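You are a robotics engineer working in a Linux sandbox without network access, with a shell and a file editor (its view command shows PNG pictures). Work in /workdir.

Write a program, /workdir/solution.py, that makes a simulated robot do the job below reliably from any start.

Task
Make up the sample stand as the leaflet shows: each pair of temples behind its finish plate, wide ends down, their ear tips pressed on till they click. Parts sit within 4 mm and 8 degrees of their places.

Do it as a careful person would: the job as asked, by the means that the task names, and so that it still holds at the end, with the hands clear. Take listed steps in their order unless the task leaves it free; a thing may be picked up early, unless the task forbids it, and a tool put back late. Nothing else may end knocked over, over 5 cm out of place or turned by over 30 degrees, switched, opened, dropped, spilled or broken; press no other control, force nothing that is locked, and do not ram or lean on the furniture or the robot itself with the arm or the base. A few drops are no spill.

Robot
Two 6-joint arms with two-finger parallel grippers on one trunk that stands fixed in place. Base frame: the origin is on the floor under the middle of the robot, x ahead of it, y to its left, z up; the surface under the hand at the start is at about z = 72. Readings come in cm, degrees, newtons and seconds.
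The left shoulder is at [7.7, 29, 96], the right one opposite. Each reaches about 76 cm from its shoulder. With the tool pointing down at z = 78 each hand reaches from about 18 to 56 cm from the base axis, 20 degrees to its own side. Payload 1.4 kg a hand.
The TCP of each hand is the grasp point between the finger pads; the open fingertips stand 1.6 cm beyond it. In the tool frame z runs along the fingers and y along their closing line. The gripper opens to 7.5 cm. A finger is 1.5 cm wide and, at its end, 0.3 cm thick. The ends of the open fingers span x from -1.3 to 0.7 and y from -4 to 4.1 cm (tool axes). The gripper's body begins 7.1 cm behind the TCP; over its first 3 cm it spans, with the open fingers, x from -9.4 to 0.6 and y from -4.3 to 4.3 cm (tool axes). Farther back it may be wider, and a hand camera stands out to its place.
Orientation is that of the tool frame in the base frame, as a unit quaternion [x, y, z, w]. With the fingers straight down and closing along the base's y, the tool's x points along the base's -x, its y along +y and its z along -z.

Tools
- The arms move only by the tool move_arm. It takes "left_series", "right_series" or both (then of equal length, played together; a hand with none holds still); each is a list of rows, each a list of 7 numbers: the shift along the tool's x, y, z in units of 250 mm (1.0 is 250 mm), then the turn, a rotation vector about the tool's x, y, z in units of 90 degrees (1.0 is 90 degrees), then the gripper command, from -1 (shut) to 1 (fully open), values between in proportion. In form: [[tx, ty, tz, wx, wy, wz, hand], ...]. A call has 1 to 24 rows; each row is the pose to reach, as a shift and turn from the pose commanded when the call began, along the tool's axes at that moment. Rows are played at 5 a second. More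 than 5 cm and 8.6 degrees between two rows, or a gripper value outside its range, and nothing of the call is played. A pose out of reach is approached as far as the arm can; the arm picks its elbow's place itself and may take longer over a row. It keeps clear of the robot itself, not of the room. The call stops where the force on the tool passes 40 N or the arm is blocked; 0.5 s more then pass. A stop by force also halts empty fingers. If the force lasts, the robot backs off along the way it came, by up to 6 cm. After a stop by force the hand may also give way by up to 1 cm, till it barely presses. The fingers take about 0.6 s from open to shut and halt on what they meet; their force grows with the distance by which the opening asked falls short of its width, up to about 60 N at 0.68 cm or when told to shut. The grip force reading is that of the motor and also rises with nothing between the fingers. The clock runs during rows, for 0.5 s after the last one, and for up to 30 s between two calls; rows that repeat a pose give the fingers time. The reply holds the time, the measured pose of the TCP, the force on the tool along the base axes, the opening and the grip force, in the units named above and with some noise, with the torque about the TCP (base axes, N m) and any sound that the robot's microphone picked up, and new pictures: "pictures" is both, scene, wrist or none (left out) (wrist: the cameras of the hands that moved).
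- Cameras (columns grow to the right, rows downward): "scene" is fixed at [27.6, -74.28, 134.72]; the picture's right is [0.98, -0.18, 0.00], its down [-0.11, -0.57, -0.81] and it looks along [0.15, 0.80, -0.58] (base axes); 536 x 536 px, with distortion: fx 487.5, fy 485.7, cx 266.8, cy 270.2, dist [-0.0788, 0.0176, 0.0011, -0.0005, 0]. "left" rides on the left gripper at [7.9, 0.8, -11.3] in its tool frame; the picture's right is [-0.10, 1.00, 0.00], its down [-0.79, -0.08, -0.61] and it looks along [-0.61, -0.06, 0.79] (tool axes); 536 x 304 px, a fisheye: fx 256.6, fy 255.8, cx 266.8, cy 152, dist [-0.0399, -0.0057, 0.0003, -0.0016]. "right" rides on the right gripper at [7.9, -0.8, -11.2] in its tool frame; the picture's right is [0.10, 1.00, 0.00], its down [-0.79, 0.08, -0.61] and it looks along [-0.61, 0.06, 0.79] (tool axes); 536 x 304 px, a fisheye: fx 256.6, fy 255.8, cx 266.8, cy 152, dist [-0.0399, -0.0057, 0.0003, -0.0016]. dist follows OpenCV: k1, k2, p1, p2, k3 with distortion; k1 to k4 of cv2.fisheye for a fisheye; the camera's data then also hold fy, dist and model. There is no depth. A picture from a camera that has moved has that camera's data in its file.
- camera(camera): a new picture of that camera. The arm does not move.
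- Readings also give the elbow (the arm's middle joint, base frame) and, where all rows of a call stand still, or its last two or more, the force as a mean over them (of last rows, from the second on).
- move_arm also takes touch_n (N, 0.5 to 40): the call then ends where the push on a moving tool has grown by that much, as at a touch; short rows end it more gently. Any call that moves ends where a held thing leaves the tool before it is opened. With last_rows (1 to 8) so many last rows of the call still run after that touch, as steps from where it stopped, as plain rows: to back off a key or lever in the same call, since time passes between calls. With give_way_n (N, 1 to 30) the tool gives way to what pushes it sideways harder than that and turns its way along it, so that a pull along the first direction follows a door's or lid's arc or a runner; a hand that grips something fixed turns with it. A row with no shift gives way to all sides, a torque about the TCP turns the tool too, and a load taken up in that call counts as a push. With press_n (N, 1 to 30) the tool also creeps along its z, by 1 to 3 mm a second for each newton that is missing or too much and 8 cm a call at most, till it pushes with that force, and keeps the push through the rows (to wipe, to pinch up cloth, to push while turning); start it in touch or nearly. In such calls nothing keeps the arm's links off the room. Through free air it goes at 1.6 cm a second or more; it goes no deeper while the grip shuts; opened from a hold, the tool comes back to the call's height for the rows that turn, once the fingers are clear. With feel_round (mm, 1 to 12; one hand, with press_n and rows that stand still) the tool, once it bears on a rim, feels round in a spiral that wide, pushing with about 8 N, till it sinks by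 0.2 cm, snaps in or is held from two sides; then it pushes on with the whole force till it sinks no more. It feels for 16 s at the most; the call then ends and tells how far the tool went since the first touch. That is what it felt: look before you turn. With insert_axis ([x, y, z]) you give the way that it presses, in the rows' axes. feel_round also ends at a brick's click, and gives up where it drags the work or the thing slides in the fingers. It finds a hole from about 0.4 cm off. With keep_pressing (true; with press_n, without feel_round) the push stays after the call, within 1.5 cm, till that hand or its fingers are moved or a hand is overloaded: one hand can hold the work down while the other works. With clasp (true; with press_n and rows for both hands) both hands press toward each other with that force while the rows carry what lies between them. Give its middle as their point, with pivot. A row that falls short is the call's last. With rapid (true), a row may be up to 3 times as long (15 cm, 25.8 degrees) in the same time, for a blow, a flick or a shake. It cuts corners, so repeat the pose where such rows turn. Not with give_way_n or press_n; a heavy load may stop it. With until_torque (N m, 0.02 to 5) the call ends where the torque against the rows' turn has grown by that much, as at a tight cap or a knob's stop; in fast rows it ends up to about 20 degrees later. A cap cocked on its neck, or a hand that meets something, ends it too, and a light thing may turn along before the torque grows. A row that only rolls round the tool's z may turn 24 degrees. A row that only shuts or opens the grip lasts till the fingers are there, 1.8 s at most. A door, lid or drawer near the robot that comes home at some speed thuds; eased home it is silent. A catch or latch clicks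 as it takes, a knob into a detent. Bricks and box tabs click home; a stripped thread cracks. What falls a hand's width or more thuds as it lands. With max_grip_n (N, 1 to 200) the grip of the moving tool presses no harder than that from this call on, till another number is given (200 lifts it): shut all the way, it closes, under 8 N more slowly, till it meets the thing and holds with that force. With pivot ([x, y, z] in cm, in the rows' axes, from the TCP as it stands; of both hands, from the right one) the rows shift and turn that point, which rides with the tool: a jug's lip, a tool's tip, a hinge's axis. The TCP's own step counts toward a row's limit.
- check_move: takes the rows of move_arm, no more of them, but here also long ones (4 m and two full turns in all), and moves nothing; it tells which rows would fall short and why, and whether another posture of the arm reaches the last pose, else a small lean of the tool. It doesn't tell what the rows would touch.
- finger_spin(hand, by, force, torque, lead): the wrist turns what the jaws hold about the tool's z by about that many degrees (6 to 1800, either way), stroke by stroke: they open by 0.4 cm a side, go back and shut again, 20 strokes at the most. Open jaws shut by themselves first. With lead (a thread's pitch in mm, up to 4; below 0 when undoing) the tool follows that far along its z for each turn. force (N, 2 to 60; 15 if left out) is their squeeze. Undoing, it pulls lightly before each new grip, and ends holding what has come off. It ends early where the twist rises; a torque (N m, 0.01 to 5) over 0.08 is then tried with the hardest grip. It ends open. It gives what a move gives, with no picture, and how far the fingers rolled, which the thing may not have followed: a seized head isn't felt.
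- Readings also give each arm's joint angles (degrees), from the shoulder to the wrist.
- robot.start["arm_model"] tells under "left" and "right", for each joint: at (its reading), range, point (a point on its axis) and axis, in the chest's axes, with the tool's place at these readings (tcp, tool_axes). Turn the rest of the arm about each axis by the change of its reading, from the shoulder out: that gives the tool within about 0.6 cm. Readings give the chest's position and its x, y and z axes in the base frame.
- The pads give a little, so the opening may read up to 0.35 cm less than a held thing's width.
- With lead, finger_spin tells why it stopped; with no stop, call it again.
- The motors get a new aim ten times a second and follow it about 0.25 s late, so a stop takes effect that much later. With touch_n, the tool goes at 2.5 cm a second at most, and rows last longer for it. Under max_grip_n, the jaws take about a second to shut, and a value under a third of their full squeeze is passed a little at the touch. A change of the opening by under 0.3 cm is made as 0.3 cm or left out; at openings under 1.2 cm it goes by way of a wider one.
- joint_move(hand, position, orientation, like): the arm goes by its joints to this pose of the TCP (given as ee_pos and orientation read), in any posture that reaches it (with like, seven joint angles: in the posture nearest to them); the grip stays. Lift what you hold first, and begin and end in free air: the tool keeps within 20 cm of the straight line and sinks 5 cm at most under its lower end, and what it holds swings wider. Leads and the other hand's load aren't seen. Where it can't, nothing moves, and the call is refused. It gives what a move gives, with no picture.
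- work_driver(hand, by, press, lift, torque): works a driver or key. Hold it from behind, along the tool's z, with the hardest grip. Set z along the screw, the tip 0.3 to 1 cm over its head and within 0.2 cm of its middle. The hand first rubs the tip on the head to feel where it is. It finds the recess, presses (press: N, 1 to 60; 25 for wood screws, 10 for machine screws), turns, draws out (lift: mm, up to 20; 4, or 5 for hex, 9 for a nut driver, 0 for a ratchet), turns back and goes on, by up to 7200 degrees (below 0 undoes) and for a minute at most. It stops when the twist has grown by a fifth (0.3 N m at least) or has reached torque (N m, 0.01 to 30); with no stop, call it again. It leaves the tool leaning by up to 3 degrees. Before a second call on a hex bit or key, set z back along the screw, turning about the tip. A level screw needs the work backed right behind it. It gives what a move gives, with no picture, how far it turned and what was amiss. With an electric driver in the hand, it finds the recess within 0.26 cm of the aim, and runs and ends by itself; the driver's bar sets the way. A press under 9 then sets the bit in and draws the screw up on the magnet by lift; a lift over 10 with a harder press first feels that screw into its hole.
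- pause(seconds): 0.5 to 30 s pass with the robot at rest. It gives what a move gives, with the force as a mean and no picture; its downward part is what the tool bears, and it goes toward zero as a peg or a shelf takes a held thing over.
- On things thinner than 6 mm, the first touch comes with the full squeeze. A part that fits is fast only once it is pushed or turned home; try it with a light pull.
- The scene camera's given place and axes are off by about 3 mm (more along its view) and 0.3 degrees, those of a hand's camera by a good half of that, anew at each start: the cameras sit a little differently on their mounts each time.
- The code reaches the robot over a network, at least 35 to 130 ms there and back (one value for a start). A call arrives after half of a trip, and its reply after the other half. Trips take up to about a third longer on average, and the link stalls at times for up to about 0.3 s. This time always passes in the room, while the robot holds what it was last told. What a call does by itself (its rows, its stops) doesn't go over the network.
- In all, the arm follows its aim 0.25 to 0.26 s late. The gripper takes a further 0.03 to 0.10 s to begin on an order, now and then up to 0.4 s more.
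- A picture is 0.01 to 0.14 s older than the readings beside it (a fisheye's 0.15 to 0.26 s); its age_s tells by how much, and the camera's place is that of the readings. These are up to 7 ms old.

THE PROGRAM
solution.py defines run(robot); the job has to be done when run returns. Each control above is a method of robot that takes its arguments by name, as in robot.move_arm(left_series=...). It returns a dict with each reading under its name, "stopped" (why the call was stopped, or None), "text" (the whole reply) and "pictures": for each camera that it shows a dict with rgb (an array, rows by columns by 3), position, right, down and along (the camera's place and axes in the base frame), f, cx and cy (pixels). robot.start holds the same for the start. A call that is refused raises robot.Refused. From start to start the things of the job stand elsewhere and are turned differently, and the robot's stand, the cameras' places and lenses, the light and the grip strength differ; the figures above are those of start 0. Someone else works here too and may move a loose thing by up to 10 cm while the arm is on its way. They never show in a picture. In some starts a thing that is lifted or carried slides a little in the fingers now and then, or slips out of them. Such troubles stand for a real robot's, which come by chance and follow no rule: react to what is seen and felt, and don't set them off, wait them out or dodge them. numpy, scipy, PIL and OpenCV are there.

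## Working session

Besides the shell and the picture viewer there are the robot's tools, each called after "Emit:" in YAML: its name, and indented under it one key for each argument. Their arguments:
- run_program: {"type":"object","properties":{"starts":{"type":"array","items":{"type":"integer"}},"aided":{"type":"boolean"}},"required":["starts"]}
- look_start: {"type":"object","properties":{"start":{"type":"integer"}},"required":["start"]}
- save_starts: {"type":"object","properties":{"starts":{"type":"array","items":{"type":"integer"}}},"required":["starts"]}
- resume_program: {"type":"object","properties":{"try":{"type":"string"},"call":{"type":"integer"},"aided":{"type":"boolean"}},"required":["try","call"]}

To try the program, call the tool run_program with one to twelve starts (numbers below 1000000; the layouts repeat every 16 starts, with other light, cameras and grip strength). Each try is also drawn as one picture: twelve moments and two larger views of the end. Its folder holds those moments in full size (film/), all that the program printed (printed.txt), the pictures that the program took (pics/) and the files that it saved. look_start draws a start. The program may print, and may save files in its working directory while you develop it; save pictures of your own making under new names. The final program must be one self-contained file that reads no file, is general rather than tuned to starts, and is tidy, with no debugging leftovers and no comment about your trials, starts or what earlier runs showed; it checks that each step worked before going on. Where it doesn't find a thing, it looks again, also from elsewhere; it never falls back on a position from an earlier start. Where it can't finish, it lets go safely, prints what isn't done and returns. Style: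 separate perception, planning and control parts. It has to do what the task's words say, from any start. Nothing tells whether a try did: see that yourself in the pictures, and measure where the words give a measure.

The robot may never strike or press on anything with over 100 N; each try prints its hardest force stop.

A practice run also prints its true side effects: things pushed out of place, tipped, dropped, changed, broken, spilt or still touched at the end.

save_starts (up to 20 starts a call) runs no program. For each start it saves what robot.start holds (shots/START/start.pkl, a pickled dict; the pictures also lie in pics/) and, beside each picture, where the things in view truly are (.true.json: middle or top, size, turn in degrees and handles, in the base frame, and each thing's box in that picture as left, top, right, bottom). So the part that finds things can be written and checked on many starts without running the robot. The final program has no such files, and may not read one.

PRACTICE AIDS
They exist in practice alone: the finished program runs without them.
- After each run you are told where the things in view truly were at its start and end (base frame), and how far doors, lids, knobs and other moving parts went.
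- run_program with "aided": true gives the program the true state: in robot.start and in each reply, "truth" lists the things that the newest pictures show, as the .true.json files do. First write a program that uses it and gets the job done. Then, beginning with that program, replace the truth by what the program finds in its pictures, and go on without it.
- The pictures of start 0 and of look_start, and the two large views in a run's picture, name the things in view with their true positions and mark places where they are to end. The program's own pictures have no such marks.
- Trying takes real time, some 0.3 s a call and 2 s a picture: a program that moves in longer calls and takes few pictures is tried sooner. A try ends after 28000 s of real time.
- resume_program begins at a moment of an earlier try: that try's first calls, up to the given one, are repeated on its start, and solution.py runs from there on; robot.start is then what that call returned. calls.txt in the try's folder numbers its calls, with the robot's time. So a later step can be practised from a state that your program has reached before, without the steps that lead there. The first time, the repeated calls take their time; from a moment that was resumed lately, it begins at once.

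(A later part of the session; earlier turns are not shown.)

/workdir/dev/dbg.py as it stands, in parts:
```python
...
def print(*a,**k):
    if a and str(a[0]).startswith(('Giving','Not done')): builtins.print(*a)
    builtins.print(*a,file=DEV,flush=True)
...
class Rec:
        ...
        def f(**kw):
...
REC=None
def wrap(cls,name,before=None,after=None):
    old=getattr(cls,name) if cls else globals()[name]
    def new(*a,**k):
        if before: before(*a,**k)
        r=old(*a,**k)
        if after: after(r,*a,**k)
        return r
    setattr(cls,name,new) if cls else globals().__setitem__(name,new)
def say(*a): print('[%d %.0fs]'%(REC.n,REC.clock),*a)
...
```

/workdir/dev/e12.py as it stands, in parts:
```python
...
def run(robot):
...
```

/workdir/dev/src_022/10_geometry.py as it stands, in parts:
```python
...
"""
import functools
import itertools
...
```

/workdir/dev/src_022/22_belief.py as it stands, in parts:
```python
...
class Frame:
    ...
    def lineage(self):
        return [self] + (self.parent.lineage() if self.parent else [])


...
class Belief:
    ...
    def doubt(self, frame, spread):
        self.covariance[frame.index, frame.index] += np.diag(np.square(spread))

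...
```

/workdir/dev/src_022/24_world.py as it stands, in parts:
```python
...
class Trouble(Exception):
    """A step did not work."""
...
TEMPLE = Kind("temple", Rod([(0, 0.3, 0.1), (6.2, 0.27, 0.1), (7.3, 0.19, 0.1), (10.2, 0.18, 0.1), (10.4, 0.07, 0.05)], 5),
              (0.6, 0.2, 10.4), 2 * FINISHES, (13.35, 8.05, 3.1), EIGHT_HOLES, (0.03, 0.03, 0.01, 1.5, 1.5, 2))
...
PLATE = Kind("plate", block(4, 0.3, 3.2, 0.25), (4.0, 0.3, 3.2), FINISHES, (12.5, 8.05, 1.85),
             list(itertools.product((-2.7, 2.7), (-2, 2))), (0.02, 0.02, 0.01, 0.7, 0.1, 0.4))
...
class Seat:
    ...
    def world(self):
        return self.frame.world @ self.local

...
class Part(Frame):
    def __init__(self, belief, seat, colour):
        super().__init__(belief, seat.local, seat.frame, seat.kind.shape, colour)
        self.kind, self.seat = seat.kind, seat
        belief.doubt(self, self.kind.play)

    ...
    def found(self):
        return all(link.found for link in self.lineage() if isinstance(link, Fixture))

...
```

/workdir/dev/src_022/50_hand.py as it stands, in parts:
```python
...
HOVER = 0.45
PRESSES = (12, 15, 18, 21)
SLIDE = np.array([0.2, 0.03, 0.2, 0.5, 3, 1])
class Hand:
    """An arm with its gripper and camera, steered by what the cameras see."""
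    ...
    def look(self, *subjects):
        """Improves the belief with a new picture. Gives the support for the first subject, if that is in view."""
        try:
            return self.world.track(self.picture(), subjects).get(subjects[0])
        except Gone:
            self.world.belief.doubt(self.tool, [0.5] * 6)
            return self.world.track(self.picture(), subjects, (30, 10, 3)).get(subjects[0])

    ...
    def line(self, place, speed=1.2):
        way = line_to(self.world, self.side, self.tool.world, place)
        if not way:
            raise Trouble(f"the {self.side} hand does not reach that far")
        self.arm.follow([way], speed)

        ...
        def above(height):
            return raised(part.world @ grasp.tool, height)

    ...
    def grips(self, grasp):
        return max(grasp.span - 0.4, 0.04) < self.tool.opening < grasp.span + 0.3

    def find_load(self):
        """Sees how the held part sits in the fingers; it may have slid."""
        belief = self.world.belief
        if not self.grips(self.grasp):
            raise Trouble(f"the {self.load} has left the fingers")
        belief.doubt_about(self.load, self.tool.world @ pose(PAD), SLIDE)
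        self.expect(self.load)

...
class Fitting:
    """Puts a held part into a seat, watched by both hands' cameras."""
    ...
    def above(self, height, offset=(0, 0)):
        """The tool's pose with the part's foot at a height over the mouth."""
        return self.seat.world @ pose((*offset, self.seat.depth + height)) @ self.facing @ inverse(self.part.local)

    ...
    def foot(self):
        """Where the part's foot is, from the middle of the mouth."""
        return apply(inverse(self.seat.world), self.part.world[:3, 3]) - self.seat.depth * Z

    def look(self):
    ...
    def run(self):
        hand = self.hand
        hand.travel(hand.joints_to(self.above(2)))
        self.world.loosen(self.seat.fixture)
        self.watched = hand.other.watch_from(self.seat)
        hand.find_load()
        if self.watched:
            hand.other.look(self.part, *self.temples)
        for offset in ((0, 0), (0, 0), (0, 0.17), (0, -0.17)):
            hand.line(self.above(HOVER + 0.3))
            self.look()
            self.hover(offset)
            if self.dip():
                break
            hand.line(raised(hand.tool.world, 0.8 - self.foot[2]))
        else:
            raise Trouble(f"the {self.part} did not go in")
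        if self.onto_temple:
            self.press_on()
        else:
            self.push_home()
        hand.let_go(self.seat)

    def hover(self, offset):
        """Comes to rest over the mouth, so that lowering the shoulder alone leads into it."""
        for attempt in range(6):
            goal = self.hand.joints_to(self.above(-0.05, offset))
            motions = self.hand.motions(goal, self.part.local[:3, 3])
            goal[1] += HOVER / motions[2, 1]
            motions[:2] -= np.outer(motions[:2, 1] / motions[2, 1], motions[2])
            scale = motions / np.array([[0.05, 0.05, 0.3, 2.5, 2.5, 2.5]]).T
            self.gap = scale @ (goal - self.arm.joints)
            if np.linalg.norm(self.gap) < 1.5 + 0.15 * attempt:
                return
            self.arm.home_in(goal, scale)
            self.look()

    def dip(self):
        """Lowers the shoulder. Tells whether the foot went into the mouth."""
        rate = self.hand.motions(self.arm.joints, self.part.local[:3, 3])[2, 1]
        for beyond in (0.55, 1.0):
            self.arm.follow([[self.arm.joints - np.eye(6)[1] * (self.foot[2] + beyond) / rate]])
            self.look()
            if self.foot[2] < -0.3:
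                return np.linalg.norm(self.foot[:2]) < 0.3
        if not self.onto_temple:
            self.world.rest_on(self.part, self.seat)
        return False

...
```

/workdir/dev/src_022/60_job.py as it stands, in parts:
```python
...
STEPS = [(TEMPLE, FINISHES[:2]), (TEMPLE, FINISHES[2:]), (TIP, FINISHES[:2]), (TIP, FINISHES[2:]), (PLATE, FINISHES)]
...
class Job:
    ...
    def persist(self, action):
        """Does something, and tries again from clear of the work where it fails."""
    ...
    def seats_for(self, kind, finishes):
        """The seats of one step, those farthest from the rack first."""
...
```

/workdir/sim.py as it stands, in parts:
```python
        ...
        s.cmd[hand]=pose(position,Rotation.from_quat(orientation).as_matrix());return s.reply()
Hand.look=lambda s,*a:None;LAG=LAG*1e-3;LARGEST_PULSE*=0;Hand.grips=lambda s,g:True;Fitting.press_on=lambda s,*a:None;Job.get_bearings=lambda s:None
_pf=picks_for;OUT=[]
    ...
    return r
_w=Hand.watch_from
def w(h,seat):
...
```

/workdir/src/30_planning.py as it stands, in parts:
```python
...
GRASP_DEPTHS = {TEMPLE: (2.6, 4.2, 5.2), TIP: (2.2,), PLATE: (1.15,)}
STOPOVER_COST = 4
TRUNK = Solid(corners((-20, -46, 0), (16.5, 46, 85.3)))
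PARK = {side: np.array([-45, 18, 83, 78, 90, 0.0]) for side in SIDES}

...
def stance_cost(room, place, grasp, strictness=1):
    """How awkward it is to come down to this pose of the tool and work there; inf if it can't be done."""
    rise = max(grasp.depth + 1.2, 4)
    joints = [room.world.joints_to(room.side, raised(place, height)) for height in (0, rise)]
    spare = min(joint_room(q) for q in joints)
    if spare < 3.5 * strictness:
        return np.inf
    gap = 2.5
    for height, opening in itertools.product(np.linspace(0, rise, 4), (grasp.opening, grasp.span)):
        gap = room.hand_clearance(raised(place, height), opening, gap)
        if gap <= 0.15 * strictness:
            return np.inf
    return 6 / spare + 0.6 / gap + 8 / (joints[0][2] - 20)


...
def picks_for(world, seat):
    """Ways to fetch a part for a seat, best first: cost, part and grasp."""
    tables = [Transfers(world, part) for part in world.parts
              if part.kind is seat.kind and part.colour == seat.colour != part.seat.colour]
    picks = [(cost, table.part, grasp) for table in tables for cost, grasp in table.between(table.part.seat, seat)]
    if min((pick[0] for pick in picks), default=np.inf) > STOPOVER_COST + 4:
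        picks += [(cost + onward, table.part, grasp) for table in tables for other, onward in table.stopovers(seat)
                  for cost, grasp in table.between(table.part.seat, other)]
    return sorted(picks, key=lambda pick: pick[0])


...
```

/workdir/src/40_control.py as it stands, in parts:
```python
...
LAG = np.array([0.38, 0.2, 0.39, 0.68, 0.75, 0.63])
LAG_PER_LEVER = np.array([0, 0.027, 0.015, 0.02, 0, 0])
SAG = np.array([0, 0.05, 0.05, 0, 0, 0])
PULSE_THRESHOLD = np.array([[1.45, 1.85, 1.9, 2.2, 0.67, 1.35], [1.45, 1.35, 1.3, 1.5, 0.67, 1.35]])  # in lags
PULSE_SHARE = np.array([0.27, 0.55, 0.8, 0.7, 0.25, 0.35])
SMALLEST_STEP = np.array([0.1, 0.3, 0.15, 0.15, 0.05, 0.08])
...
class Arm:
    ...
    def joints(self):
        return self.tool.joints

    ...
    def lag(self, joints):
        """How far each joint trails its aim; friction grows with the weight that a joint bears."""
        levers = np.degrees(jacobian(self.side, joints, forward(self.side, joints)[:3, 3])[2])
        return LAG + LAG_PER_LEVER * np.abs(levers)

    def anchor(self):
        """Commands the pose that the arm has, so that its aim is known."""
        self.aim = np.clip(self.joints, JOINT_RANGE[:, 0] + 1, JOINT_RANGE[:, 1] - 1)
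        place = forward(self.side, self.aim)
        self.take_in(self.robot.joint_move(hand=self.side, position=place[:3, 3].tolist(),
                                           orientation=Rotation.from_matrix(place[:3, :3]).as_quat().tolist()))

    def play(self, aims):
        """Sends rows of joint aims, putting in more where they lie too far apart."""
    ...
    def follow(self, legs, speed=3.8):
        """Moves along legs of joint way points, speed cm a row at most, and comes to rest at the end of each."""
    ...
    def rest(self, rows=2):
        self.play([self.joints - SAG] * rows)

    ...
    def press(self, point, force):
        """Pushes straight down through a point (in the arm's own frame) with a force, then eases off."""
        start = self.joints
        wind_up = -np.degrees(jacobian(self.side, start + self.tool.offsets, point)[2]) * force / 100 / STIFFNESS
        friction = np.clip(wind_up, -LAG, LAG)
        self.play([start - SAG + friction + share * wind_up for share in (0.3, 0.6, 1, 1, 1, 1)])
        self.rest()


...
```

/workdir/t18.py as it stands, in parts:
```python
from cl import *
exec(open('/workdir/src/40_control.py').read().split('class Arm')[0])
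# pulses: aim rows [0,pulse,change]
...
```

```bash
cd /workdir; cat runs/025_start0/dev.txt | cut -c1-150
```

```text
pause            [-0.01 -0.00  0.00] raw [56.6, 0.0, 37.7, 45.5] ik [56.61 37.74 45.45] aim-q [-1.67  0.25 -0.49] F [14.7, 1.5, 3.1]
pause            [-0.04  0.06 -0.03] raw [56.6, 0.0, 37.8, 45.5] ik [56.62 37.70 45.48] aim-q [-1.63  0.19 -0.46] F [12.9, 1.7, 2.3]
pause            [-0.01  0.04 -0.04] raw [56.6, 0.0, 37.8, 45.4] ik [56.56 37.80 45.44] aim-q [-1.62  0.15 -0.42] F [14.8, 1.9, 2.6]
pause            [-0.03  0.03 -0.00] raw [56.5, 0.0, 37.8, 45.4] ik [56.57 37.76 45.47] aim-q [-1.59  0.12 -0.42] F [13.2, 2.0, 1.7]
pause            [-0.01 -0.00  0.00] raw [56.5, 0.0, 37.8, 45.4] ik [56.58 37.72 45.50] aim-q [-1.58  0.13 -0.42] F [13.2, 0.9, 2.6]
rest             [-0.23  0.59 -0.49] raw [56.3, 0.0, 38.4, 44.9] ik [56.38 38.25 45.05] aim-q [ 0.18 -0.64  0.49] F [-11.3, -1.2, -3.0]
rest             [ 0.09 -0.23  0.16] raw [56.4, 0.0, 38.2, 45.1] ik [56.50 37.97 45.21] aim-q [-0.14  0.18 -0.16] F [-2.3, -0.3, -0.3]
rest             [ 0.01 -0.01 -0.01] raw [56.4, 0.0, 38.2, 45.1] ik [56.55 37.88 45.25] aim-q [-0.06 -0.04  0.01] F [-4.0, -0.8, -0.9]
rest             [ 0.03 -0.06  0.03] raw [56.4, 0.0, 38.1, 45.1] ik [56.55 37.88 45.25] aim-q [-0.08  0.01 -0.03] F [-4.0, -0.9, -1.2]
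rest             [ 0.00  0.00  0.00] raw [56.4, 0.0, 38.1, 45.1] ik [56.55 37.88 45.25] aim-q [-0.05 -0.05  0.00] F [-3.6, -0.4, -1.6]
J2 0.5           [-0.03 -0.12  0.08] raw [56.4, 0.0, 38.0, 45.2] ik [56.47 37.85 45.26] aim-q [ 0.53  0.12 -0.08] F [-4.5, -0.6, -0.2]
J2 1.0           [ 0.10  0.80  0.00] raw [56.5, 0.0, 38.9, 45.1] ik [56.53 38.91 45.10] aim-q [ 0.90 -0.80 -0.00] F [-7.7, -0.6, -1.4]
J2 1.5           [ 0.37  1.01 -0.17] raw [56.8, 0.0, 39.1, 44.9] ik [56.88 38.93 45.09] aim-q [ 1.13 -1.01  0.17] F [3.3, -0.1, 1.3]
J2 2.0           [ 0.49  1.00 -0.39] raw [56.9, 0.0, 39.1, 44.7] ik [57.00 38.93 44.86] aim-q [ 1.51 -1.00  0.39] F [3.6, 0.0, 3.2]
J2 2.5           [ 1.29  0.22 -0.48] raw [57.7, 0.0, 38.3, 44.6] ik [57.69 38.39 44.59] aim-q [ 1.21 -0.22  0.48] F [0.2, -0.3, 1.7]
J2 3.0           [ 1.37  1.19 -0.49] raw [57.8, 0.0, 39.3, 44.6] ik [57.96 38.95 44.86] aim-q [ 1.63 -1.19  0.49] F [-12.5, -0.5, -1.3]
J2 3.5           [ 2.08  0.99 -0.60] raw [58.5, 0.0, 39.1, 44.5] ik [58.53 39.05 44.55] aim-q [ 1.42 -0.99  0.60] F [-15.6, -1.8, -2.6]
J2 4.0           [ 2.36  1.16 -0.52] raw [58.8, 0.0, 39.3, 44.6] ik [59.06 38.72 44.96] aim-q [ 1.64 -1.16  0.52] F [-16.2, -1.4, -3.1]
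J2 3.5           [ 2.70  0.09 -0.12] raw [59.1, 0.0, 38.2, 45.0] ik [59.04 38.39 44.83] aim-q [ 0.80 -0.09  0.12] F [-13.8, -1.6, -2.9]
J2 3.0           [ 2.94  0.61  0.04] raw [59.4, 0.0, 38.7, 45.1] ik [59.25 38.94 45.03] aim-q [ 0.06 -0.61 -0.04] F [-0.6, 0.2, 0.2]
J2 2.5           [ 2.82  0.80 -0.12] raw [59.2, 0.0, 38.9, 45.0] ik [59.20 39.02 44.88] aim-q [-0.32 -0.80  0.12] F [-5.4, -0.3, -1.6]
J2 2.0           [ 2.73  0.17 -0.00] raw [59.2, 0.0, 38.3, 45.1] ik [59.10 38.39 45.03] aim-q [-0.73 -0.17  0.00] F [-2.0, 0.2, -3.1]
J2 1.5           [ 2.60 -0.01  0.09] raw [59.0, 0.0, 38.1, 45.2] ik [59.20 37.75 45.42] aim-q [-1.10  0.01 -0.09] F [-3.8, 0.0, -2.6]
J2 1.0           [ 2.29  0.57 -0.23] raw [58.7, 0.0, 38.7, 44.9] ik [58.77 38.58 44.91] aim-q [-1.29 -0.57  0.23] F [-0.7, -0.9, -2.5]
J2 0.5           [ 1.97  0.70  0.01] raw [58.4, 0.0, 38.8, 45.1] ik [58.25 39.13 44.89] aim-q [-1.47 -0.70 -0.01] F [2.8, 0.8, -2.3]
J2 0.0           [ 1.79 -0.31  0.29] raw [58.2, 0.0, 37.8, 45.4] ik [58.24 37.75 45.42] aim-q [-1.79  0.31 -0.29] F [17.1, 1.6, 2.1]
J2 -0.5          [ 1.06  0.49  0.21] raw [57.5, 0.0, 38.6, 45.3] ik [57.49 38.60 45.33] aim-q [-1.56 -0.49 -0.21] F [3.7, -0.5, -1.6]
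J2 -1.0          [ 0.98 -0.10  0.31] raw [57.4, 0.0, 38.0, 45.4] ik [57.33 38.17 45.29] aim-q [-1.98  0.10 -0.31] F [12.4, 1.2, 0.0]
J2 -1.5          [-0.25  0.68  0.00] raw [56.2, 0.0, 38.8, 45.1] ik [56.11 38.93 45.02] aim-q [-1.25 -0.68 -0.00] F [3.8, 0.2, -1.4]
J2 -2.0          [-0.53  0.66 -0.23] raw [55.9, 0.0, 38.8, 44.9] ik [56.04 38.46 45.07] aim-q [-1.47 -0.66  0.23] F [-0.2, 0.6, -3.8]
J2 -2.5          [-0.65  0.57 -0.12] raw [55.8, 0.0, 38.7, 45.0] ik [55.76 38.73 44.93] aim-q [-1.85 -0.57  0.12] F [1.5, -0.2, -2.9]
J2 -3.0          [-1.74  0.49  0.01] raw [54.7, 0.0, 38.6, 45.1] ik [54.83 38.31 45.32] aim-q [-1.26 -0.49 -0.01] F [-1.7, -0.2, -3.0]
J2 -3.5          [-1.72  0.20  0.21] raw [54.7, 0.0, 38.3, 45.3] ik [54.68 38.37 45.27] aim-q [-1.78 -0.20 -0.21] F [11.3, 0.9, 0.0]
J2 -4.0          [-2.80  0.83  0.03] raw [53.6, 0.0, 38.9, 45.1] ik [53.60 38.97 45.13] aim-q [-1.20 -0.83 -0.03] F [7.9, 1.4, 0.7]
J2 -3.5          [-2.92  1.38 -0.22] raw [53.5, 0.0, 39.5, 44.9] ik [53.71 39.05 45.18] aim-q [-0.58 -1.38  0.22] F [2.0, -0.3, -1.3]
J2 -3.0          [-3.03  2.69 -1.00] raw [53.4, 0.0, 40.8, 44.1] ik [53.45 40.68 44.19] aim-q [ 0.03 -2.69  1.00] F [-4.8, -1.5, -4.6]
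J2 -2.5          [-3.07  0.46 -0.41] raw [53.4, 0.0, 38.6, 44.7] ik [53.30 38.68 44.60] aim-q [ 0.57 -0.46  0.41] F [4.2, 0.6, 2.1]
J2 -2.0          [-3.03  1.50 -0.48] raw [53.4, 0.0, 39.6, 44.6] ik [53.49 39.39 44.80] aim-q [ 1.03 -1.50  0.48] F [-4.0, 0.1, -0.9]
J2 -1.5          [-2.96  0.85 -0.34] raw [53.5, 0.0, 39.0, 44.8] ik [53.30 39.31 44.49] aim-q [ 1.46 -0.85  0.34] F [-0.1, -0.3, 1.9]
J2 -1.0          [-2.73  1.60 -0.38] raw [53.7, 0.0, 39.7, 44.7] ik [53.87 39.33 45.02] aim-q [ 1.73 -1.60  0.38] F [5.4, -0.3, 2.9]
J2 -0.5          [-2.30  1.42 -0.78] raw [54.1, 0.0, 39.5, 44.3] ik [54.04 39.72 44.20] aim-q [ 1.80 -1.42  0.78] F [-6.2, -1.0, 0.2]
J2 0.0           [-2.18  1.36 -0.71] raw [54.3, 0.0, 39.5, 44.4] ik [54.15 39.65 44.27] aim-q [ 2.18 -1.36  0.71] F [-4.2, 0.2, 1.7]
J3 0.5           [ 0.26  1.11  0.28] raw [54.5, 0.0, 40.6, 44.7] ik [54.64 40.29 44.85] aim-q [-0.26 -0.61 -0.28] F [9.2, 1.5, 2.1]
J3 1.0           [ 0.32  2.69 -0.52] raw [54.6, 0.0, 42.2, 43.9] ik [54.46 42.36 43.70] aim-q [-0.32 -1.69  0.52] F [1.0, 0.2, -1.0]
J3 1.5           [ 0.35  2.62 -0.50] raw [54.6, 0.0, 42.1, 43.9] ik [54.50 42.29 43.73] aim-q [-0.35 -1.12  0.50] F [5.0, 1.1, -0.3]
J3 2.0           [ 0.44  2.15 -0.16] raw [54.7, 0.0, 41.6, 44.2] ik [54.66 41.65 44.23] aim-q [-0.44 -0.15  0.16] F [10.7, 1.5, 2.5]
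J3 2.5           [ 0.54  3.13 -0.18] raw [54.8, 0.0, 42.6, 44.2] ik [54.84 42.46 44.33] aim-q [-0.54 -0.63  0.18] F [7.3, 1.4, 0.8]
J3 3.0           [ 0.48  4.24 -0.59] raw [54.7, 0.0, 43.7, 43.8] ik [54.79 43.57 43.91] aim-q [-0.48 -1.24  0.59] F [-1.9, 0.1, -2.1]
J3 3.5           [ 0.67  4.73 -0.50] raw [54.9, 0.0, 44.2, 43.9] ik [54.88 44.28 43.82] aim-q [-0.67 -1.23  0.50] F [6.8, 0.7, -0.1]
J3 4.0           [ 0.77  4.85 -0.37] raw [55.0, 0.0, 44.3, 44.0] ik [54.98 44.38 44.00] aim-q [-0.77 -0.85  0.37] F [13.9, 1.2, 1.1]
J3 3.5           [ 0.48  4.94 -0.70] raw [54.7, 0.0, 44.4, 43.7] ik [54.56 44.75 43.42] aim-q [-0.48 -1.44  0.70] F [-6.6, -0.8, -3.9]
J3 3.0           [ 0.35  4.14 -0.27] raw [54.6, 0.0, 43.6, 44.1] ik [54.64 43.53 44.18] aim-q [-0.35 -1.14  0.27] F [-3.7, -0.3, -2.9]
J3 2.5           [ 0.32  3.23 -0.07] raw [54.6, 0.0, 42.7, 44.3] ik [54.64 42.52 44.46] aim-q [-0.32 -0.73  0.07] F [1.8, 0.8, -1.5]
J3 2.0           [ 0.39  2.55  0.11] raw [54.6, 0.0, 42.0, 44.5] ik [54.63 42.03 44.48] aim-q [-0.39 -0.55 -0.11] F [12.0, 0.6, 2.7]
J3 1.5           [ 0.28  2.24  0.01] raw [54.5, 0.0, 41.7, 44.4] ik [54.61 41.54 44.51] aim-q [-0.28 -0.74 -0.01] F [10.8, 1.2, 2.6]
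J3 1.0           [ 0.14  1.21 -0.01] raw [54.4, 0.0, 40.7, 44.4] ik [54.38 40.68 44.36] aim-q [-0.14 -0.21  0.01] F [9.9, 0.7, 2.7]
J3 0.5           [ 0.07  0.84  0.00] raw [54.3, 0.0, 40.3, 44.4] ik [54.15 40.67 44.12] aim-q [-0.07 -0.34 -0.00] F [5.6, 0.4, 0.9]
J3 0.0           [-0.11  1.26 -0.07] raw [54.1, 0.0, 40.7, 44.3] ik [54.15 40.71 44.35] aim-q [ 0.11 -1.26  0.07] F [-1.9, 0.7, -1.4]
J3 -0.5          [-0.22  0.45 -0.08] raw [54.0, 0.0, 39.9, 44.3] ik [53.92 40.17 44.12] aim-q [ 0.22 -0.95  0.08] F [1.8, 0.6, 0.3]
J3 -1.0          [-0.36  0.69 -0.33] raw [53.9, 0.0, 40.2, 44.1] ik [53.91 40.14 44.04] aim-q [ 0.36 -1.69  0.33] F [-7.4, -1.7, -3.6]
J3 -1.5          [-0.36 -0.69 -0.22] raw [53.9, 0.0, 38.8, 44.2] ik [53.96 38.64 44.24] aim-q [ 0.36 -0.81  0.22] F [3.1, 0.0, 1.6]
J3 -2.0          [-0.62 -0.44 -0.47] raw [53.6, 0.0, 39.0, 43.9] ik [53.63 39.03 43.92] aim-q [ 0.62 -1.56  0.47] F [-11.8, -1.1, -3.6]
J3 -2.5          [-0.53 -1.39 -0.12] raw [53.7, 0.0, 38.1, 44.3] ik [53.86 37.79 44.46] aim-q [ 0.53 -1.11  0.12] F [1.3, -0.5, 0.6]
J3 -3.0          [-0.64 -2.23 -0.05] raw [53.6, 0.0, 37.2, 44.3] ik [53.36 37.76 44.00] aim-q [ 0.64 -0.77  0.05] F [3.7, -0.2, 1.8]
J3 -3.5          [-0.77 -1.97 -0.18] raw [53.5, 0.0, 37.5, 44.2] ik [53.28 37.90 43.92] aim-q [ 0.77 -1.53  0.18] F [-3.1, -0.2, 0.1]
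J3 -4.0          [-0.98 -3.10 -0.21] raw [53.3, 0.0, 36.4, 44.2] ik [53.39 36.11 44.36] aim-q [ 0.98 -0.90  0.21] F [-3.4, -0.5, -0.9]
J3 -3.5          [-0.62 -1.47 -0.50] raw [53.6, 0.0, 38.0, 43.9] ik [53.56 38.15 43.76] aim-q [ 0.62 -2.03  0.50] F [-0.9, 0.7, -0.7]
J3 -3.0          [-0.59 -1.49 -0.60] raw [53.7, 0.0, 38.0, 43.8] ik [53.78 37.72 43.97] aim-q [ 0.59 -1.51  0.60] F [0.8, 0.2, -0.2]
J3 -2.5          [-0.43 -1.97 -0.30] raw [53.8, 0.0, 37.5, 44.1] ik [53.77 37.60 44.01] aim-q [ 0.43 -0.53  0.30] F [9.3, 0.2, 4.0]
J3 -2.0          [-0.51 -0.14 -0.67] raw [53.7, 0.0, 39.3, 43.7] ik [53.62 39.55 43.57] aim-q [ 0.51 -1.86  0.67] F [-8.8, -0.7, -3.6]
J3 -1.5          [-0.34 -0.56 -0.48] raw [53.9, 0.0, 38.9, 43.9] ik [53.92 38.86 43.96] aim-q [ 0.34 -0.94  0.48] F [1.6, 0.3, 0.2]
J3 -1.0          [-0.13  0.65 -0.57] raw [54.1, 0.0, 40.1, 43.8] ik [54.18 39.98 43.94] aim-q [ 0.13 -1.65  0.57] F [3.3, 1.1, -0.2]
J3 -0.5          [-0.15  0.53 -0.58] raw [54.1, 0.0, 40.0, 43.8] ik [54.20 39.77 43.99] aim-q [ 0.15 -1.03  0.58] F [-1.1, -0.3, -0.7]
J3 0.0           [-0.15  1.44 -0.58] raw [54.1, 0.0, 40.9, 43.8] ik [54.03 41.03 43.73] aim-q [ 0.15 -1.44  0.58] F [0.2, 0.1, -0.2]
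null 0.5         [ 0.38  0.69  0.11] raw [54.5, 0.0, 41.6, 43.9] ik [54.58 41.37 44.09] aim-q [-0.63 -0.19 -0.36] F [10.7, 1.2, 2.5]
null 1.0         [ 0.40  0.81  0.10] raw [54.5, 0.0, 41.7, 43.9] ik [54.30 42.12 43.62] aim-q [-0.90  0.19 -0.60] F [12.9, 1.1, 2.9]
null 1.5         [ 0.48  1.30 -0.19] raw [54.6, 0.0, 42.2, 43.6] ik [54.53 42.29 43.59] aim-q [-1.23  0.20 -0.56] F [14.0, 1.7, 2.7]
null 2.0         [ 0.51  2.08 -0.43] raw [54.6, 0.0, 43.0, 43.4] ik [54.54 43.12 43.26] aim-q [-1.51 -0.08 -0.57] F [15.4, 1.8, 2.6]
null 2.5         [ 0.51  2.10 -0.51] raw [54.6, 0.0, 43.0, 43.3] ik [54.53 43.17 43.18] aim-q [-1.76  0.40 -0.74] F [15.3, 2.6, 1.3]
null 3.0         [ 0.10  3.08 -1.02] raw [54.2, 0.0, 44.0, 42.8] ik [54.11 44.16 42.66] aim-q [-1.60 -0.08 -0.48] F [16.2, 1.8, 2.3]
null 3.5         [ 0.08  3.09 -1.10] raw [54.2, 0.0, 44.0, 42.7] ik [54.14 44.07 42.66] aim-q [-1.83  0.41 -0.65] F [15.3, 2.0, 2.9]
null 4.0         [-0.42  3.99 -1.49] raw [53.7, 0.0, 44.9, 42.3] ik [53.63 44.98 42.27] aim-q [-1.58  0.01 -0.51] F [16.1, 2.4, 2.1]
null 3.5         [-0.55  4.25 -1.63] raw [53.6, 0.0, 45.2, 42.2] ik [53.57 45.10 42.21] aim-q [-1.20 -0.75 -0.12] F [4.5, 0.5, -1.3]
null 3.0         [-0.60  4.27 -1.63] raw [53.5, 0.0, 45.2, 42.2] ik [53.58 45.01 42.29] aim-q [-0.90 -1.27  0.13] F [4.2, 1.0, -1.0]
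null 2.5         [-0.69  4.17 -1.74] raw [53.4, 0.0, 45.1, 42.1] ik [53.39 45.11 42.02] aim-q [-0.56 -1.67  0.49] F [-3.0, -0.4, -3.1]
null 2.0         [-0.67  4.10 -1.72] raw [53.4, 0.0, 45.0, 42.1] ik [53.45 44.95 42.13] aim-q [-0.33 -2.10  0.72] F [-3.6, -0.2, -2.5]
null 1.5         [-0.84  3.17 -1.82] raw [53.3, 0.0, 44.1, 42.0] ik [53.24 44.11 41.95] aim-q [ 0.09 -1.67  1.07] F [-6.5, -1.6, -3.3]
null 1.0         [-0.91  2.77 -1.64] raw [53.2, 0.0, 43.7, 42.2] ik [53.02 44.01 41.90] aim-q [ 0.41 -1.77  1.14] F [-8.8, -0.3, -3.4]
null 0.5         [-1.02  2.10 -1.40] raw [53.1, 0.0, 43.0, 42.4] ik [52.99 43.16 42.31] aim-q [ 0.77 -1.60  1.15] F [-10.5, -0.1, -3.7]
null 0.0         [-1.02  2.09 -1.30] raw [53.1, 0.0, 43.0, 42.5] ik [53.02 43.09 42.44] aim-q [ 1.02 -2.09  1.30] F [-10.0, -0.6, -2.6]
null -0.5        [-1.20  0.89 -0.81] raw [52.9, 0.0, 41.8, 43.0] ik [52.86 41.87 42.94] aim-q [ 1.45 -1.39  1.06] F [-13.0, -1.0, -3.8]
null -1.0        [-1.19  0.90 -0.70] raw [52.9, 0.0, 41.8, 43.1] ik [52.94 41.72 43.17] aim-q [ 1.69 -1.90  1.20] F [-13.9, -0.6, -3.4]
null -1.5        [-1.20  0.78 -0.62] raw [52.9, 0.0, 41.7, 43.2] ik [53.04 41.38 43.42] aim-q [ 1.95 -2.28  1.37] F [-14.9, -1.3, -3.6]
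null -2.0        [-0.83 -0.43 -0.03] raw [53.3, 0.0, 40.5, 43.8] ik [53.14 40.71 43.60] aim-q [ 1.83 -1.57  1.03] F [-14.6, -1.6, -3.8]
null -2.5        [-0.71 -0.49  0.02] raw [53.4, 0.0, 40.4, 43.8] ik [53.20 40.78 43.58] aim-q [ 1.96 -2.01  1.23] F [-16.4, -1.2, -4.3]
null -3.0        [-0.68 -0.58  0.10] raw [53.4, 0.0, 40.3, 43.9] ik [53.22 40.74 43.62] aim-q [ 2.18 -2.42  1.40] F [-16.0, -2.1, -4.3]
null -3.5        [-0.51 -1.11  0.39] raw [53.6, 0.0, 39.8, 44.2] ik [53.55 39.86 44.16] aim-q [ 2.26 -2.39  1.36] F [-15.8, -0.9, -3.7]
null -4.0        [-0.47 -1.18  0.50] raw [53.6, 0.0, 39.7, 44.3] ik [53.39 40.20 43.97] aim-q [ 2.47 -2.82  1.50] F [-14.8, -0.5, -4.0]
null -3.5        [-0.44 -1.22  0.50] raw [53.7, 0.0, 39.7, 44.3] ik [53.44 40.12 44.01] aim-q [ 2.19 -2.28  1.25] F [-15.3, -0.7, -3.9]
null -3.0        [-0.41 -1.28  0.52] raw [53.7, 0.0, 39.6, 44.3] ik [53.49 40.03 44.06] aim-q [ 1.91 -1.72  0.98] F [-14.5, -1.4, -3.7]
null -2.5        [-0.22 -1.69  0.72] raw [53.9, 0.0, 39.2, 44.5] ik [53.72 39.53 44.32] aim-q [ 1.47 -0.81  0.53] F [-1.6, -0.3, 1.5]
null -2.0        [-0.09 -1.41  0.78] raw [54.0, 0.0, 39.5, 44.6] ik [54.02 39.45 44.63] aim-q [ 1.09 -0.59  0.22] F [4.6, 0.6, 3.0]
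null -1.5        [-0.06 -1.37  0.81] raw [54.0, 0.0, 39.5, 44.6] ik [54.02 39.55 44.62] aim-q [ 0.81 -0.13 -0.06] F [4.9, 0.2, 3.0]
null -1.0        [-0.08 -1.30  0.79] raw [54.0, 0.0, 39.6, 44.6] ik [53.96 39.72 44.51] aim-q [ 0.58  0.30 -0.29] F [5.6, 0.7, 2.8]
null -0.5        [ 0.10 -0.62  0.88] raw [54.2, 0.0, 40.3, 44.7] ik [54.23 40.21 44.75] aim-q [ 0.15  0.12 -0.63] F [8.4, 0.5, 3.9]
null 0.0         [ 0.14 -0.28  0.69] raw [54.2, 0.0, 40.6, 44.5] ik [54.08 40.98 44.24] aim-q [-0.14  0.28 -0.69] F [9.4, 1.8, 2.5]
```

```bash
cd /workdir
python - <<'E'
def sub(f,a,b,n=1):
    s=open(f).read();assert s.count(a)>=1,(f,a);open(f,'w').write(s.replace(a,b) if n==0 else s.replace(a,b,n))
P='src/30_planning.py';C='src/40_control.py';H='src/50_hand.py'
sub(P,'''    return 6 / spare + 0.6 / gap + 8 / (joints[0][2] - 20)''','''    return 6 / spare + 0.6 / gap + (max(STEADY_ELBOW - joints[0][2], 0) / 28) ** 2''')
sub(P,'''STOPOVER_COST = 4
''','''STOPOVER_COST = 4
STEADY_ELBOW = 75  # a straighter arm makes small moves less well
''')
sub(C,'''[[1.45, 1.85, 1.9, 2.2, 0.67, 1.35], [1.45, 1.35, 1.3, 1.5, 0.67, 1.35]]''','''[[1.45, 1.8, 1.85, 1.9, 0.75, 1.25], [1.45, 1.35, 1.3, 1.4, 0.9, 1.3]]''')
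sub(C,'''np.array([0.27, 0.55, 0.8, 0.7, 0.25, 0.35])''','''np.array([0.27, 0.65, 0.8, 0.65, 0.27, 0.37])''')
sub(C,'''        friction = np.clip(wind_up, -LAG, LAG)
        self.play([start - SAG + friction + share * wind_up for share in (0.3, 0.6, 1, 1, 1, 1)])
        self.rest()''','''        friction = np.clip(wind_up, -self.lag(start), self.lag(start))
        with contextlib.suppress(Trouble):  # a long wind-up ends the call as a blocked arm
            self.play([start - SAG + friction + share * wind_up for share in (0.3, 0.6, 1, 1, 1, 0.6, 0.2)])
        self.rest()''')
sub('src/10_geometry.py','import functools','import contextlib\nimport functools')
sub(H,'PRESSES = (12, 15, 18, 21)','PRESSES = (14, 18, 22)')
sub(H,'''        for beyond in (0.55, 1.0):
            self.arm.follow([[self.arm.joints - np.eye(6)[1] * (self.foot[2] + beyond) / rate]])
            self.look()
            if self.foot[2] < -0.3:
                return np.linalg.norm(self.foot[:2]) < 0.3
        if not self.onto_temple:''','''        for beyond in (0.75, 1.0, 1.2):
            self.arm.follow([[self.arm.joints - np.eye(6)[1] * (self.foot[2] + beyond) / rate]])
            if self.foot[2] < -0.55:
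                break
        self.look()
        if self.foot[2] < -0.35:
            return np.linalg.norm(self.foot[:2]) < 0.3
        if not self.onto_temple:''')
sub(H,'''            scale = motions / np.array([[0.05, 0.05, 0.3, 2.5, 2.5, 2.5]]).T''','''            scale = motions / np.array([[0.06, 0.06, 0.3] + [1.5 if self.part.kind is PLATE else 2.5] * 3]).T''')
sub(H,'''            if np.linalg.norm(self.gap) < 1.5 + 0.15 * attempt:''','''            if np.linalg.norm(self.gap) < 1.35 + 0.15 * attempt:''')
sub(H,'''            hand.line(self.above(HOVER + 0.3))''','''            hand.line(self.above(HOVER + 0.4))''')
sub('sim.py','LAG=LAG*1e-3;','LAG=LAG*1e-3;LAG_PER_LEVER*=0;')
sub('sim.py',"_w=Hand.watch_from","""_d=Fitting.dip
def d(f):
    OUT[-1]+='|%d'%f.arm.joints[2];return _d(f)
Fitting.dip=d
_w=Hand.watch_from""")
E
: > dev/mode.py
(python sim.py 0 5 6 8 10 11 15 1 > /tmp/s1.txt 2>&1 &) ; python sim.py 2 3 4 7 9 12 13 14 > /tmp/s2.txt 2>&1; sleep 20; cat /tmp/s1.txt /tmp/s2.txt
```

```text
0 cpu 47 sim 696 niL90/36/4:1.6|68 niL90/28/2:1.7|59 goL90/28/2:1.4|70 goL90/24/2:1.5|68 blL90/60/5:3.3|52 blL90/48/2:6.0|43 coL90/48/5:1.7|65 coL90/40/4:1.8|62 brL0/40/2:2.7|53 brL0/44/2:3.3|54 blL0/48/2:2.3|55 blR90/52/2:2.5|66 grR90/44/2:2.2|63 grR90/40/2:2.1|63 reR90/36/2:1.7|64 reR90/32/2:1.6|61 goR90/52/1:2.9|63 niR90/40/1:2.4|71 coR90/40/1:1.7|89 blR90/40/1:1.7|101|101|101
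5 cpu 74 sim 810 niL90/52/5:2.6|53 niL90/44/2:5.2|41 goL90/48/5:2.2|66 goL90/36/4:3.3|44 blR90/60/5:2.9|73 blL90/20/2:8.4|93|93|92 blR90/56/5:3.0|62 coR90/56/5:2.7|53 coL90/60/5:3.4|53 brL90/52/2:2.3|72 brL90/56/2:4.1|73 blL90/52/2:2.8|55 blL90/64/2:3.6|68 grL90/64/2:3.1|55 grR90/56/2:3.9|45 reR90/60/2:2.6|63 reR90/56/2:2.4|62 goR90/60/1:9.7|60 goL90/48/1:2.0|90 niR90/56/1:3.6|54 coR90/52/1:2.2|69 blR90/44/1:1.9|71
Trying again: the nickel temple did not go in
Trying again: the nickel temple did not go in
FAIL too many attempts failed
6 cpu 11 sim 161 goL0/32/2:3.2|51 goL0/28/2:2.8|58 niL90/36/4:1.8|61|61|61|61|61|61|61|61
8 cpu 76 sim 773 niL90/60/5:3.6|51 niL90/52/2:6.6|46 goL90/52/5:2.3|63 goL90/40/4:3.9|46 blL90/20/2:10.2|94|94|93 blR90/56/5:4.9|80 blR90/72/5:6.1|93 coR90/56/5:2.4|72 coL90/68/5:4.9|46 brR90/68/2:6.3|35 brR0/24/2:9.6!V|91|91|91 brR90/64/2:4.3|42 blR90/64/2:3.3|57 blR90/56/2:3.6|50 grR90/56/2:2.4|60 grR90/52/2:2.7|58 reR90/52/2:2.2|65 reR90/52/2:2.1|68 goR90/56/1:3.4|57 niR90/48/1:2.7|66 coR90/48/1:2.1|80 blR90/40/1:1.8|77
Trying again: the nickel temple did not go in
Trying again: the nickel temple did not go in
FAIL too many attempts failed
10 cpu 5 sim 90 niL90/24/4:1.4|73|73|72|73|73|73|72|73
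11 cpu 70 sim 864 niL90/28/4:1.4|71 niL90/20/2:1.5|68|68|67 goL90/20/2:1.3|79|79|79 goL90/20/2:1.5|88|88|86 blR180/44/5:2.7|82|82|82 blL90/52/5:3.0|55 coL90/44/5:1.6|65 coL90/36/4:1.7|67 brL0/28/2:1.5|84 brL0/20/2:1.9|70 blL0/28/2:1.3|70 blR0/28/2:1.7|59 grR180/24/2:1.5|62 grR0/20/2:1.5|63 reR90/16/2:1.2|74 reR0/16/2:1.4!V|68 goR180/20/1:2.1|68|68|68 niR180/16/1:2.1|81|81|81 coR90/40/1:1.8|124|124|124 blR90/40/1:1.8|133|133|133
Trying again: the right hand does not reach that far
15 cpu 60 sim 813 niL90/52/5:2.5|54 niL90/48/2:5.3|51 goL90/52/5:2.1|69 goL90/40/4:3.9|46 blL90/72/5:7.3|34 blL90/24/4:10.2|96|96|96 blL90/68/5:5.0|45 coL90/64/5:3.6|54 coL90/56/5:3.1|51 brL90/56/2:2.7|73 brL90/60/2:7.4|76 blL90/52/2:3.1|54 blR90/64/2:5.6|33 grL90/64/2:2.9|60 grR90/56/2:3.6|50 reR90/56/2:2.5|63 reR90/52/2:2.2|63 goR90/52/1:9.0|70 goL90/52/1:2.2|92 niR90/52/1:4.6|39 coR90/48/1:2.2|64 blR90/40/1:1.8|70
1 cpu 61 sim 871 niL90/24/2:1.3|76|76|75 niL90/20/2:1.5|73|73|72 goL90/20/2:1.3|76|76|76 goL90/24/2:1.5|86|86|84 blL90/36/5:1.1|70 blL90/28/2:1.6|60 coL90/28/5:1.0|74 coL90/24/2:1.3|69|69|69 brL90/24/2:1.4|79 brL90/36/2:1.9|96 blL90/24/2:1.4|74 blL0/32/2:2.2|51 grL90/24/2:1.3|62 grL90/32/2:1.4|71 reR90/32/2:1.5|63 reR90/24/2:1.5|59 goR90/40/1:8.2|102|102|102 goL90/40/1:1.9|126|126|126 niR90/52/1:2.9|64 coR90/40/1:1.7|81 blR90/40/1:1.7|102|102|102
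2 cpu 49 sim 729 niL90/28/4:1.4|74 niL90/24/2:1.5|75|75|75 goL90/24/2:1.3|86|86|85 goL90/24/2:1.5|93|93|92 blL90/56/5:2.9|50 blL90/40/4:4.4|40 coL90/40/5:1.4|65 coL90/32/4:1.5|65 brR90/52/2:2.5|62 brR90/48/2:2.2|66 blR90/40/2:2.1|63 blR90/36/2:1.9|64 grR90/32/2:1.4|65 grR90/28/2:1.3|63 reR90/28/2:1.2|69 reR90/24/2:1.2|65 goR90/40/1:2.4|76 niR90/40/1:2.3|94|94|94 coR90/40/1:1.7|107|107|107 blR90/40/1:1.7|116|116|116
3 cpu 48 sim 734 niL90/28/4:1.4|68 niL90/28/2:1.5|72 goL90/24/2:1.3|70|70|70 goL90/24/2:1.5|75|75|74 blL90/48/5:1.7|61 blL90/36/4:2.9|48 coL90/36/5:1.2|65 coL90/32/4:1.5|65 brL90/48/2:2.2|106 brL90/52/2:3.5|107 blL90/48/2:2.1|97 blR90/52/2:2.9|55 grL90/36/2:1.7|64 grR90/40/2:2.0|58 reR90/36/2:1.7|63 reR90/32/2:1.5|63 goR90/52/1:4.9|37 niR90/48/1:2.6|69 coR90/40/1:1.7|83 blR90/40/1:1.7|100|100|100
4 cpu 45 sim 702 niL90/40/4:1.6|68 niL90/32/4:2.1|57 goL90/36/4:1.6|72 goL90/32/2:1.8|66 blL90/56/5:2.5|57 blL90/48/2:5.4|51 coL90/48/5:1.6|66 coL90/44/5:1.8|68 brL90/64/2:3.5|108 brR90/56/2:3.7|49 blR180/48/2:2.3|55 blR90/48/2:2.2|69 grR90/32/2:1.6|57 grR90/28/2:1.3|62 reR90/24/2:1.2|67 reR90/20/2:1.2|68 goR90/52/1:3.1|59 niR90/40/1:2.4|76 coR90/40/1:1.7|98|98|98 blR90/40/1:1.7|115|115|115
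7 cpu 82 sim 739 niL90/52/5:2.3|65 niL90/40/4:3.8|47 goL90/44/5:2.0|67 goL90/36/4:2.5|56 blL90/52/5:9.1|52 blR90/52/5:2.4|79 blL90/64/2:10.5|41 coL90/60/5:3.4|55 coL90/52/5:2.9|52 brL90/48/2:2.2|72 brL90/52/2:3.1|74 blL90/48/2:2.4|58 blL90/60/2:2.9|71 grR90/60/2:2.5|63 grR90/52/2:2.7|57 reR90/52/2:2.1|67 reR90/48/2:2.0|65 goR90/60/1:5.1|40 niR90/52/1:3.0|61 coR90/44/1:1.9|71 blR90/40/1:1.7|80
Trying again: no black plate can be brought to its place
Trying again: no black plate can be brought to its place
FAIL too many attempts failed
9 cpu 36 sim 684 goL90/24/2:1.3|96|96|96|96 goL90/28/2:1.6|101|101|101|101 niL90/28/2:1.4|99|99|99|99 niL90/28/2:1.5|96|96|96|96 coL90/32/5:1.1|100|100|100|100 coL90/32/2:1.7|92|92|92|92 blL90/32/5:1.1|88|88|88|88 blL90/28/4:1.4|74 blL90/36/2:1.9|102 blR180/36/2:1.6|64 brR180/28/2:1.4|66 brR180/24/2:1.3|71 reL90/40/2:1.8|84 reL90/56/2:2.3|110 grL90/28/2:1.4|81 grL90/44/2:1.9|107
12 cpu 50 sim 680 niL90/32/4:1.5|65 niL90/28/2:1.7|64 goL90/24/2:1.4|65 goL90/24/2:1.5|72 blL90/56/5:3.3|52 blL90/44/2:5.4|39 coL90/44/5:1.6|63 coL90/40/4:1.8|67 brL0/48/2:4.0|61 brR90/56/2:4.0|43 blR90/56/2:2.7|61 blR90/48/2:2.4|57 grR90/44/2:2.0|62 grR90/40/2:1.9|63 reR90/36/2:1.7|64 reR90/32/2:1.5|61 goR90/52/1:3.0|61 niR90/40/1:2.4|70 coR90/40/1:1.7|88 blR90/40/1:1.7|101|101|101
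13 cpu 47 sim 780 niL90/32/4:1.4|74 niL90/28/2:1.6|63 goL90/32/4:1.5|73 goL90/32/2:1.7|68 blL90/36/5:1.0|71 blL90/32/2:1.7|65 coL90/32/5:1.1|72 coL90/32/4:1.4|73 brL90/48/2:2.2|90 brL90/56/2:3.7|103 blL90/48/2:2.3|93 blL90/60/2:3.1|109 grL90/40/2:1.9|80 grR180/52/2:2.5|58 reR180/48/2:2.1|64 reR180/40/2:1.9|60 goR90/48/1:8.5|79 goL90/40/1:1.9|106|106|106 niL90/52/1:4.3|121|121|121 coR90/52/1:3.5|47 blR90/40/1:1.8|72
14 cpu 37 sim 704 niL90/32/4:1.4|73 niL90/28/2:1.5|74 goL90/24/2:1.4|77|77|76 goL90/28/2:1.5|89|89|89 blL90/56/5:2.6|53 blL90/44/2:4.8|45 coL90/44/5:1.4|68 coL90/36/4:1.5|66 brR90/60/2:3.0|57 brR90/52/2:2.8|55 blR90/48/2:2.3|62 blR90/44/2:2.3|64 grR90/36/2:1.8|59 grR90/32/2:1.6|58 reR90/32/2:1.4|67 reR90/28/2:1.3|63 goR90/44/1:2.6|65 niR90/40/1:2.3|82 coR90/40/1:1.7|98|98|98 blR90/40/1:1.7|109|109|109
```

```bash
cd /workdir; python - <<'E'
def sub(f,a,b,n=1):
    s=open(f).read();assert s.count(a)>=1,(f,a);open(f,'w').write(s.replace(a,b) if n==0 else s.replace(a,b,n))
sub('sim.py',"OUT[-1]+='|%d'%f.arm.joints[2];return _d(f)","OUT[-1]+='|%d'%f.arm.joints[2];_d(f);return True")
W='src/24_world.py';H='src/50_hand.py';J='src/60_job.py'
sub(W,'''        return all(link.found for link in self.lineage() if isinstance(link, Fixture))''',
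'''        return not self.lost and all(link.found for link in self.lineage() if isinstance(link, Fixture))''')
sub(W,'''        self.kind, self.seat = seat.kind, seat
''','''        self.kind, self.seat, self.lost = seat.kind, seat, False
''')
sub(H,'''        if not self.grips(self.grasp):
            raise Trouble(f"the {self.load} has left the fingers")
        belief.doubt_about''','''        self.check_grip()
        belief.doubt_about''')
sub(H,'''    def find_load(self):''','''    def check_grip(self):
        if not self.grips(self.grasp):
            part, self.load = self.load, None
            part.local, part.parent, part.lost = part.world, None, True
            raise Trouble(f"the {part} has left the fingers")

    def find_load(self):''')
sub(H,'''        belief = self.world.belief
        if self.onto_temple:
            belief.doubt(self.seat.frame''','''        belief = self.world.belief
        self.hand.check_grip()
        if self.onto_temple:
            belief.doubt(self.seat.frame''')
sub('src/30_planning.py','''              if part.kind is seat.kind and part.colour == seat.colour != part.seat.colour]''','''              if part.kind is seat.kind and part.seat and part.colour == seat.colour != part.seat.colour]''')
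E
cat > dev/mode.py <<'E'
ATTEMPTS=4
def make_up(self):
    for hand in self.hands.values(): hand.arm.anchor()
    self.persist(lambda attempt: None);fails=0
    for kind, finishes in STEPS:
        for seat in self.seats_for(kind, finishes):
            try: self.persist(functools.partial(self.fill, seat))
            except Trouble as t:
                print('Not done:',seat.colour,seat.kind.name,t);fails+=1
                if fails>1 or kind is TEMPLE or any(h.load for h in self.hands.values()): raise
Job.make_up=make_up
wrap(Hand,'check_grip',lambda h:h.grips(h.grasp) or say('DROP',h.load,h.tool.opening,[t for t in REC.last.get('truth',[]) if t['tilt']>10]))
wrap(Fitting,'hover',after=lambda r,f,o:print('   q',f.arm.joints.round()))
E
./mk.sh; /usr/bin/time -v python sim.py 10 2>&1 | egrep "cpu|Maximum res"; free -m
```

```text
               total        used        free      shared  buff/cache   available
Mem:            3984         366        3590          13         256        3618
Swap:              0           0           0
```

```bash
cd /workdir; python - <<'E'
import subprocess,resource
print(subprocess.run(['python','sim.py','10'],capture_output=True,text=True))
print(resource.getrusage(resource.RUSAGE_CHILDREN).ru_maxrss/1024)
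E
```

```text
CompletedProcess(args=['python', 'sim.py', '10'], returncode=0, stdout='10 cpu 46 sim 684 niL90/24/4:1.4|73 niL90/24/2:1.5|83 goL90/20/2:1.4|93 goL90/20/2:1.5|102 blL180/36/2:4.2|46 blL180/32/2:2.9|54 coL180/28/4:2.0|68 coL90/32/4:1.7|60 brL90/32/2:1.7|104 brR90/40/2:2.1|61 blL90/36/2:2.0|84 blR90/40/2:2.1|64 grR90/40/2:1.8|63 grR90/40/2:1.9|61 reR90/44/2:2.0|66 reR90/44/2:2.1|62 goR90/40/1:2.3|91 niR90/40/1:2.3|95 coR90/40/1:1.7|94 blR90/40/1:1.7|89\n', stderr='')
103.40625
```

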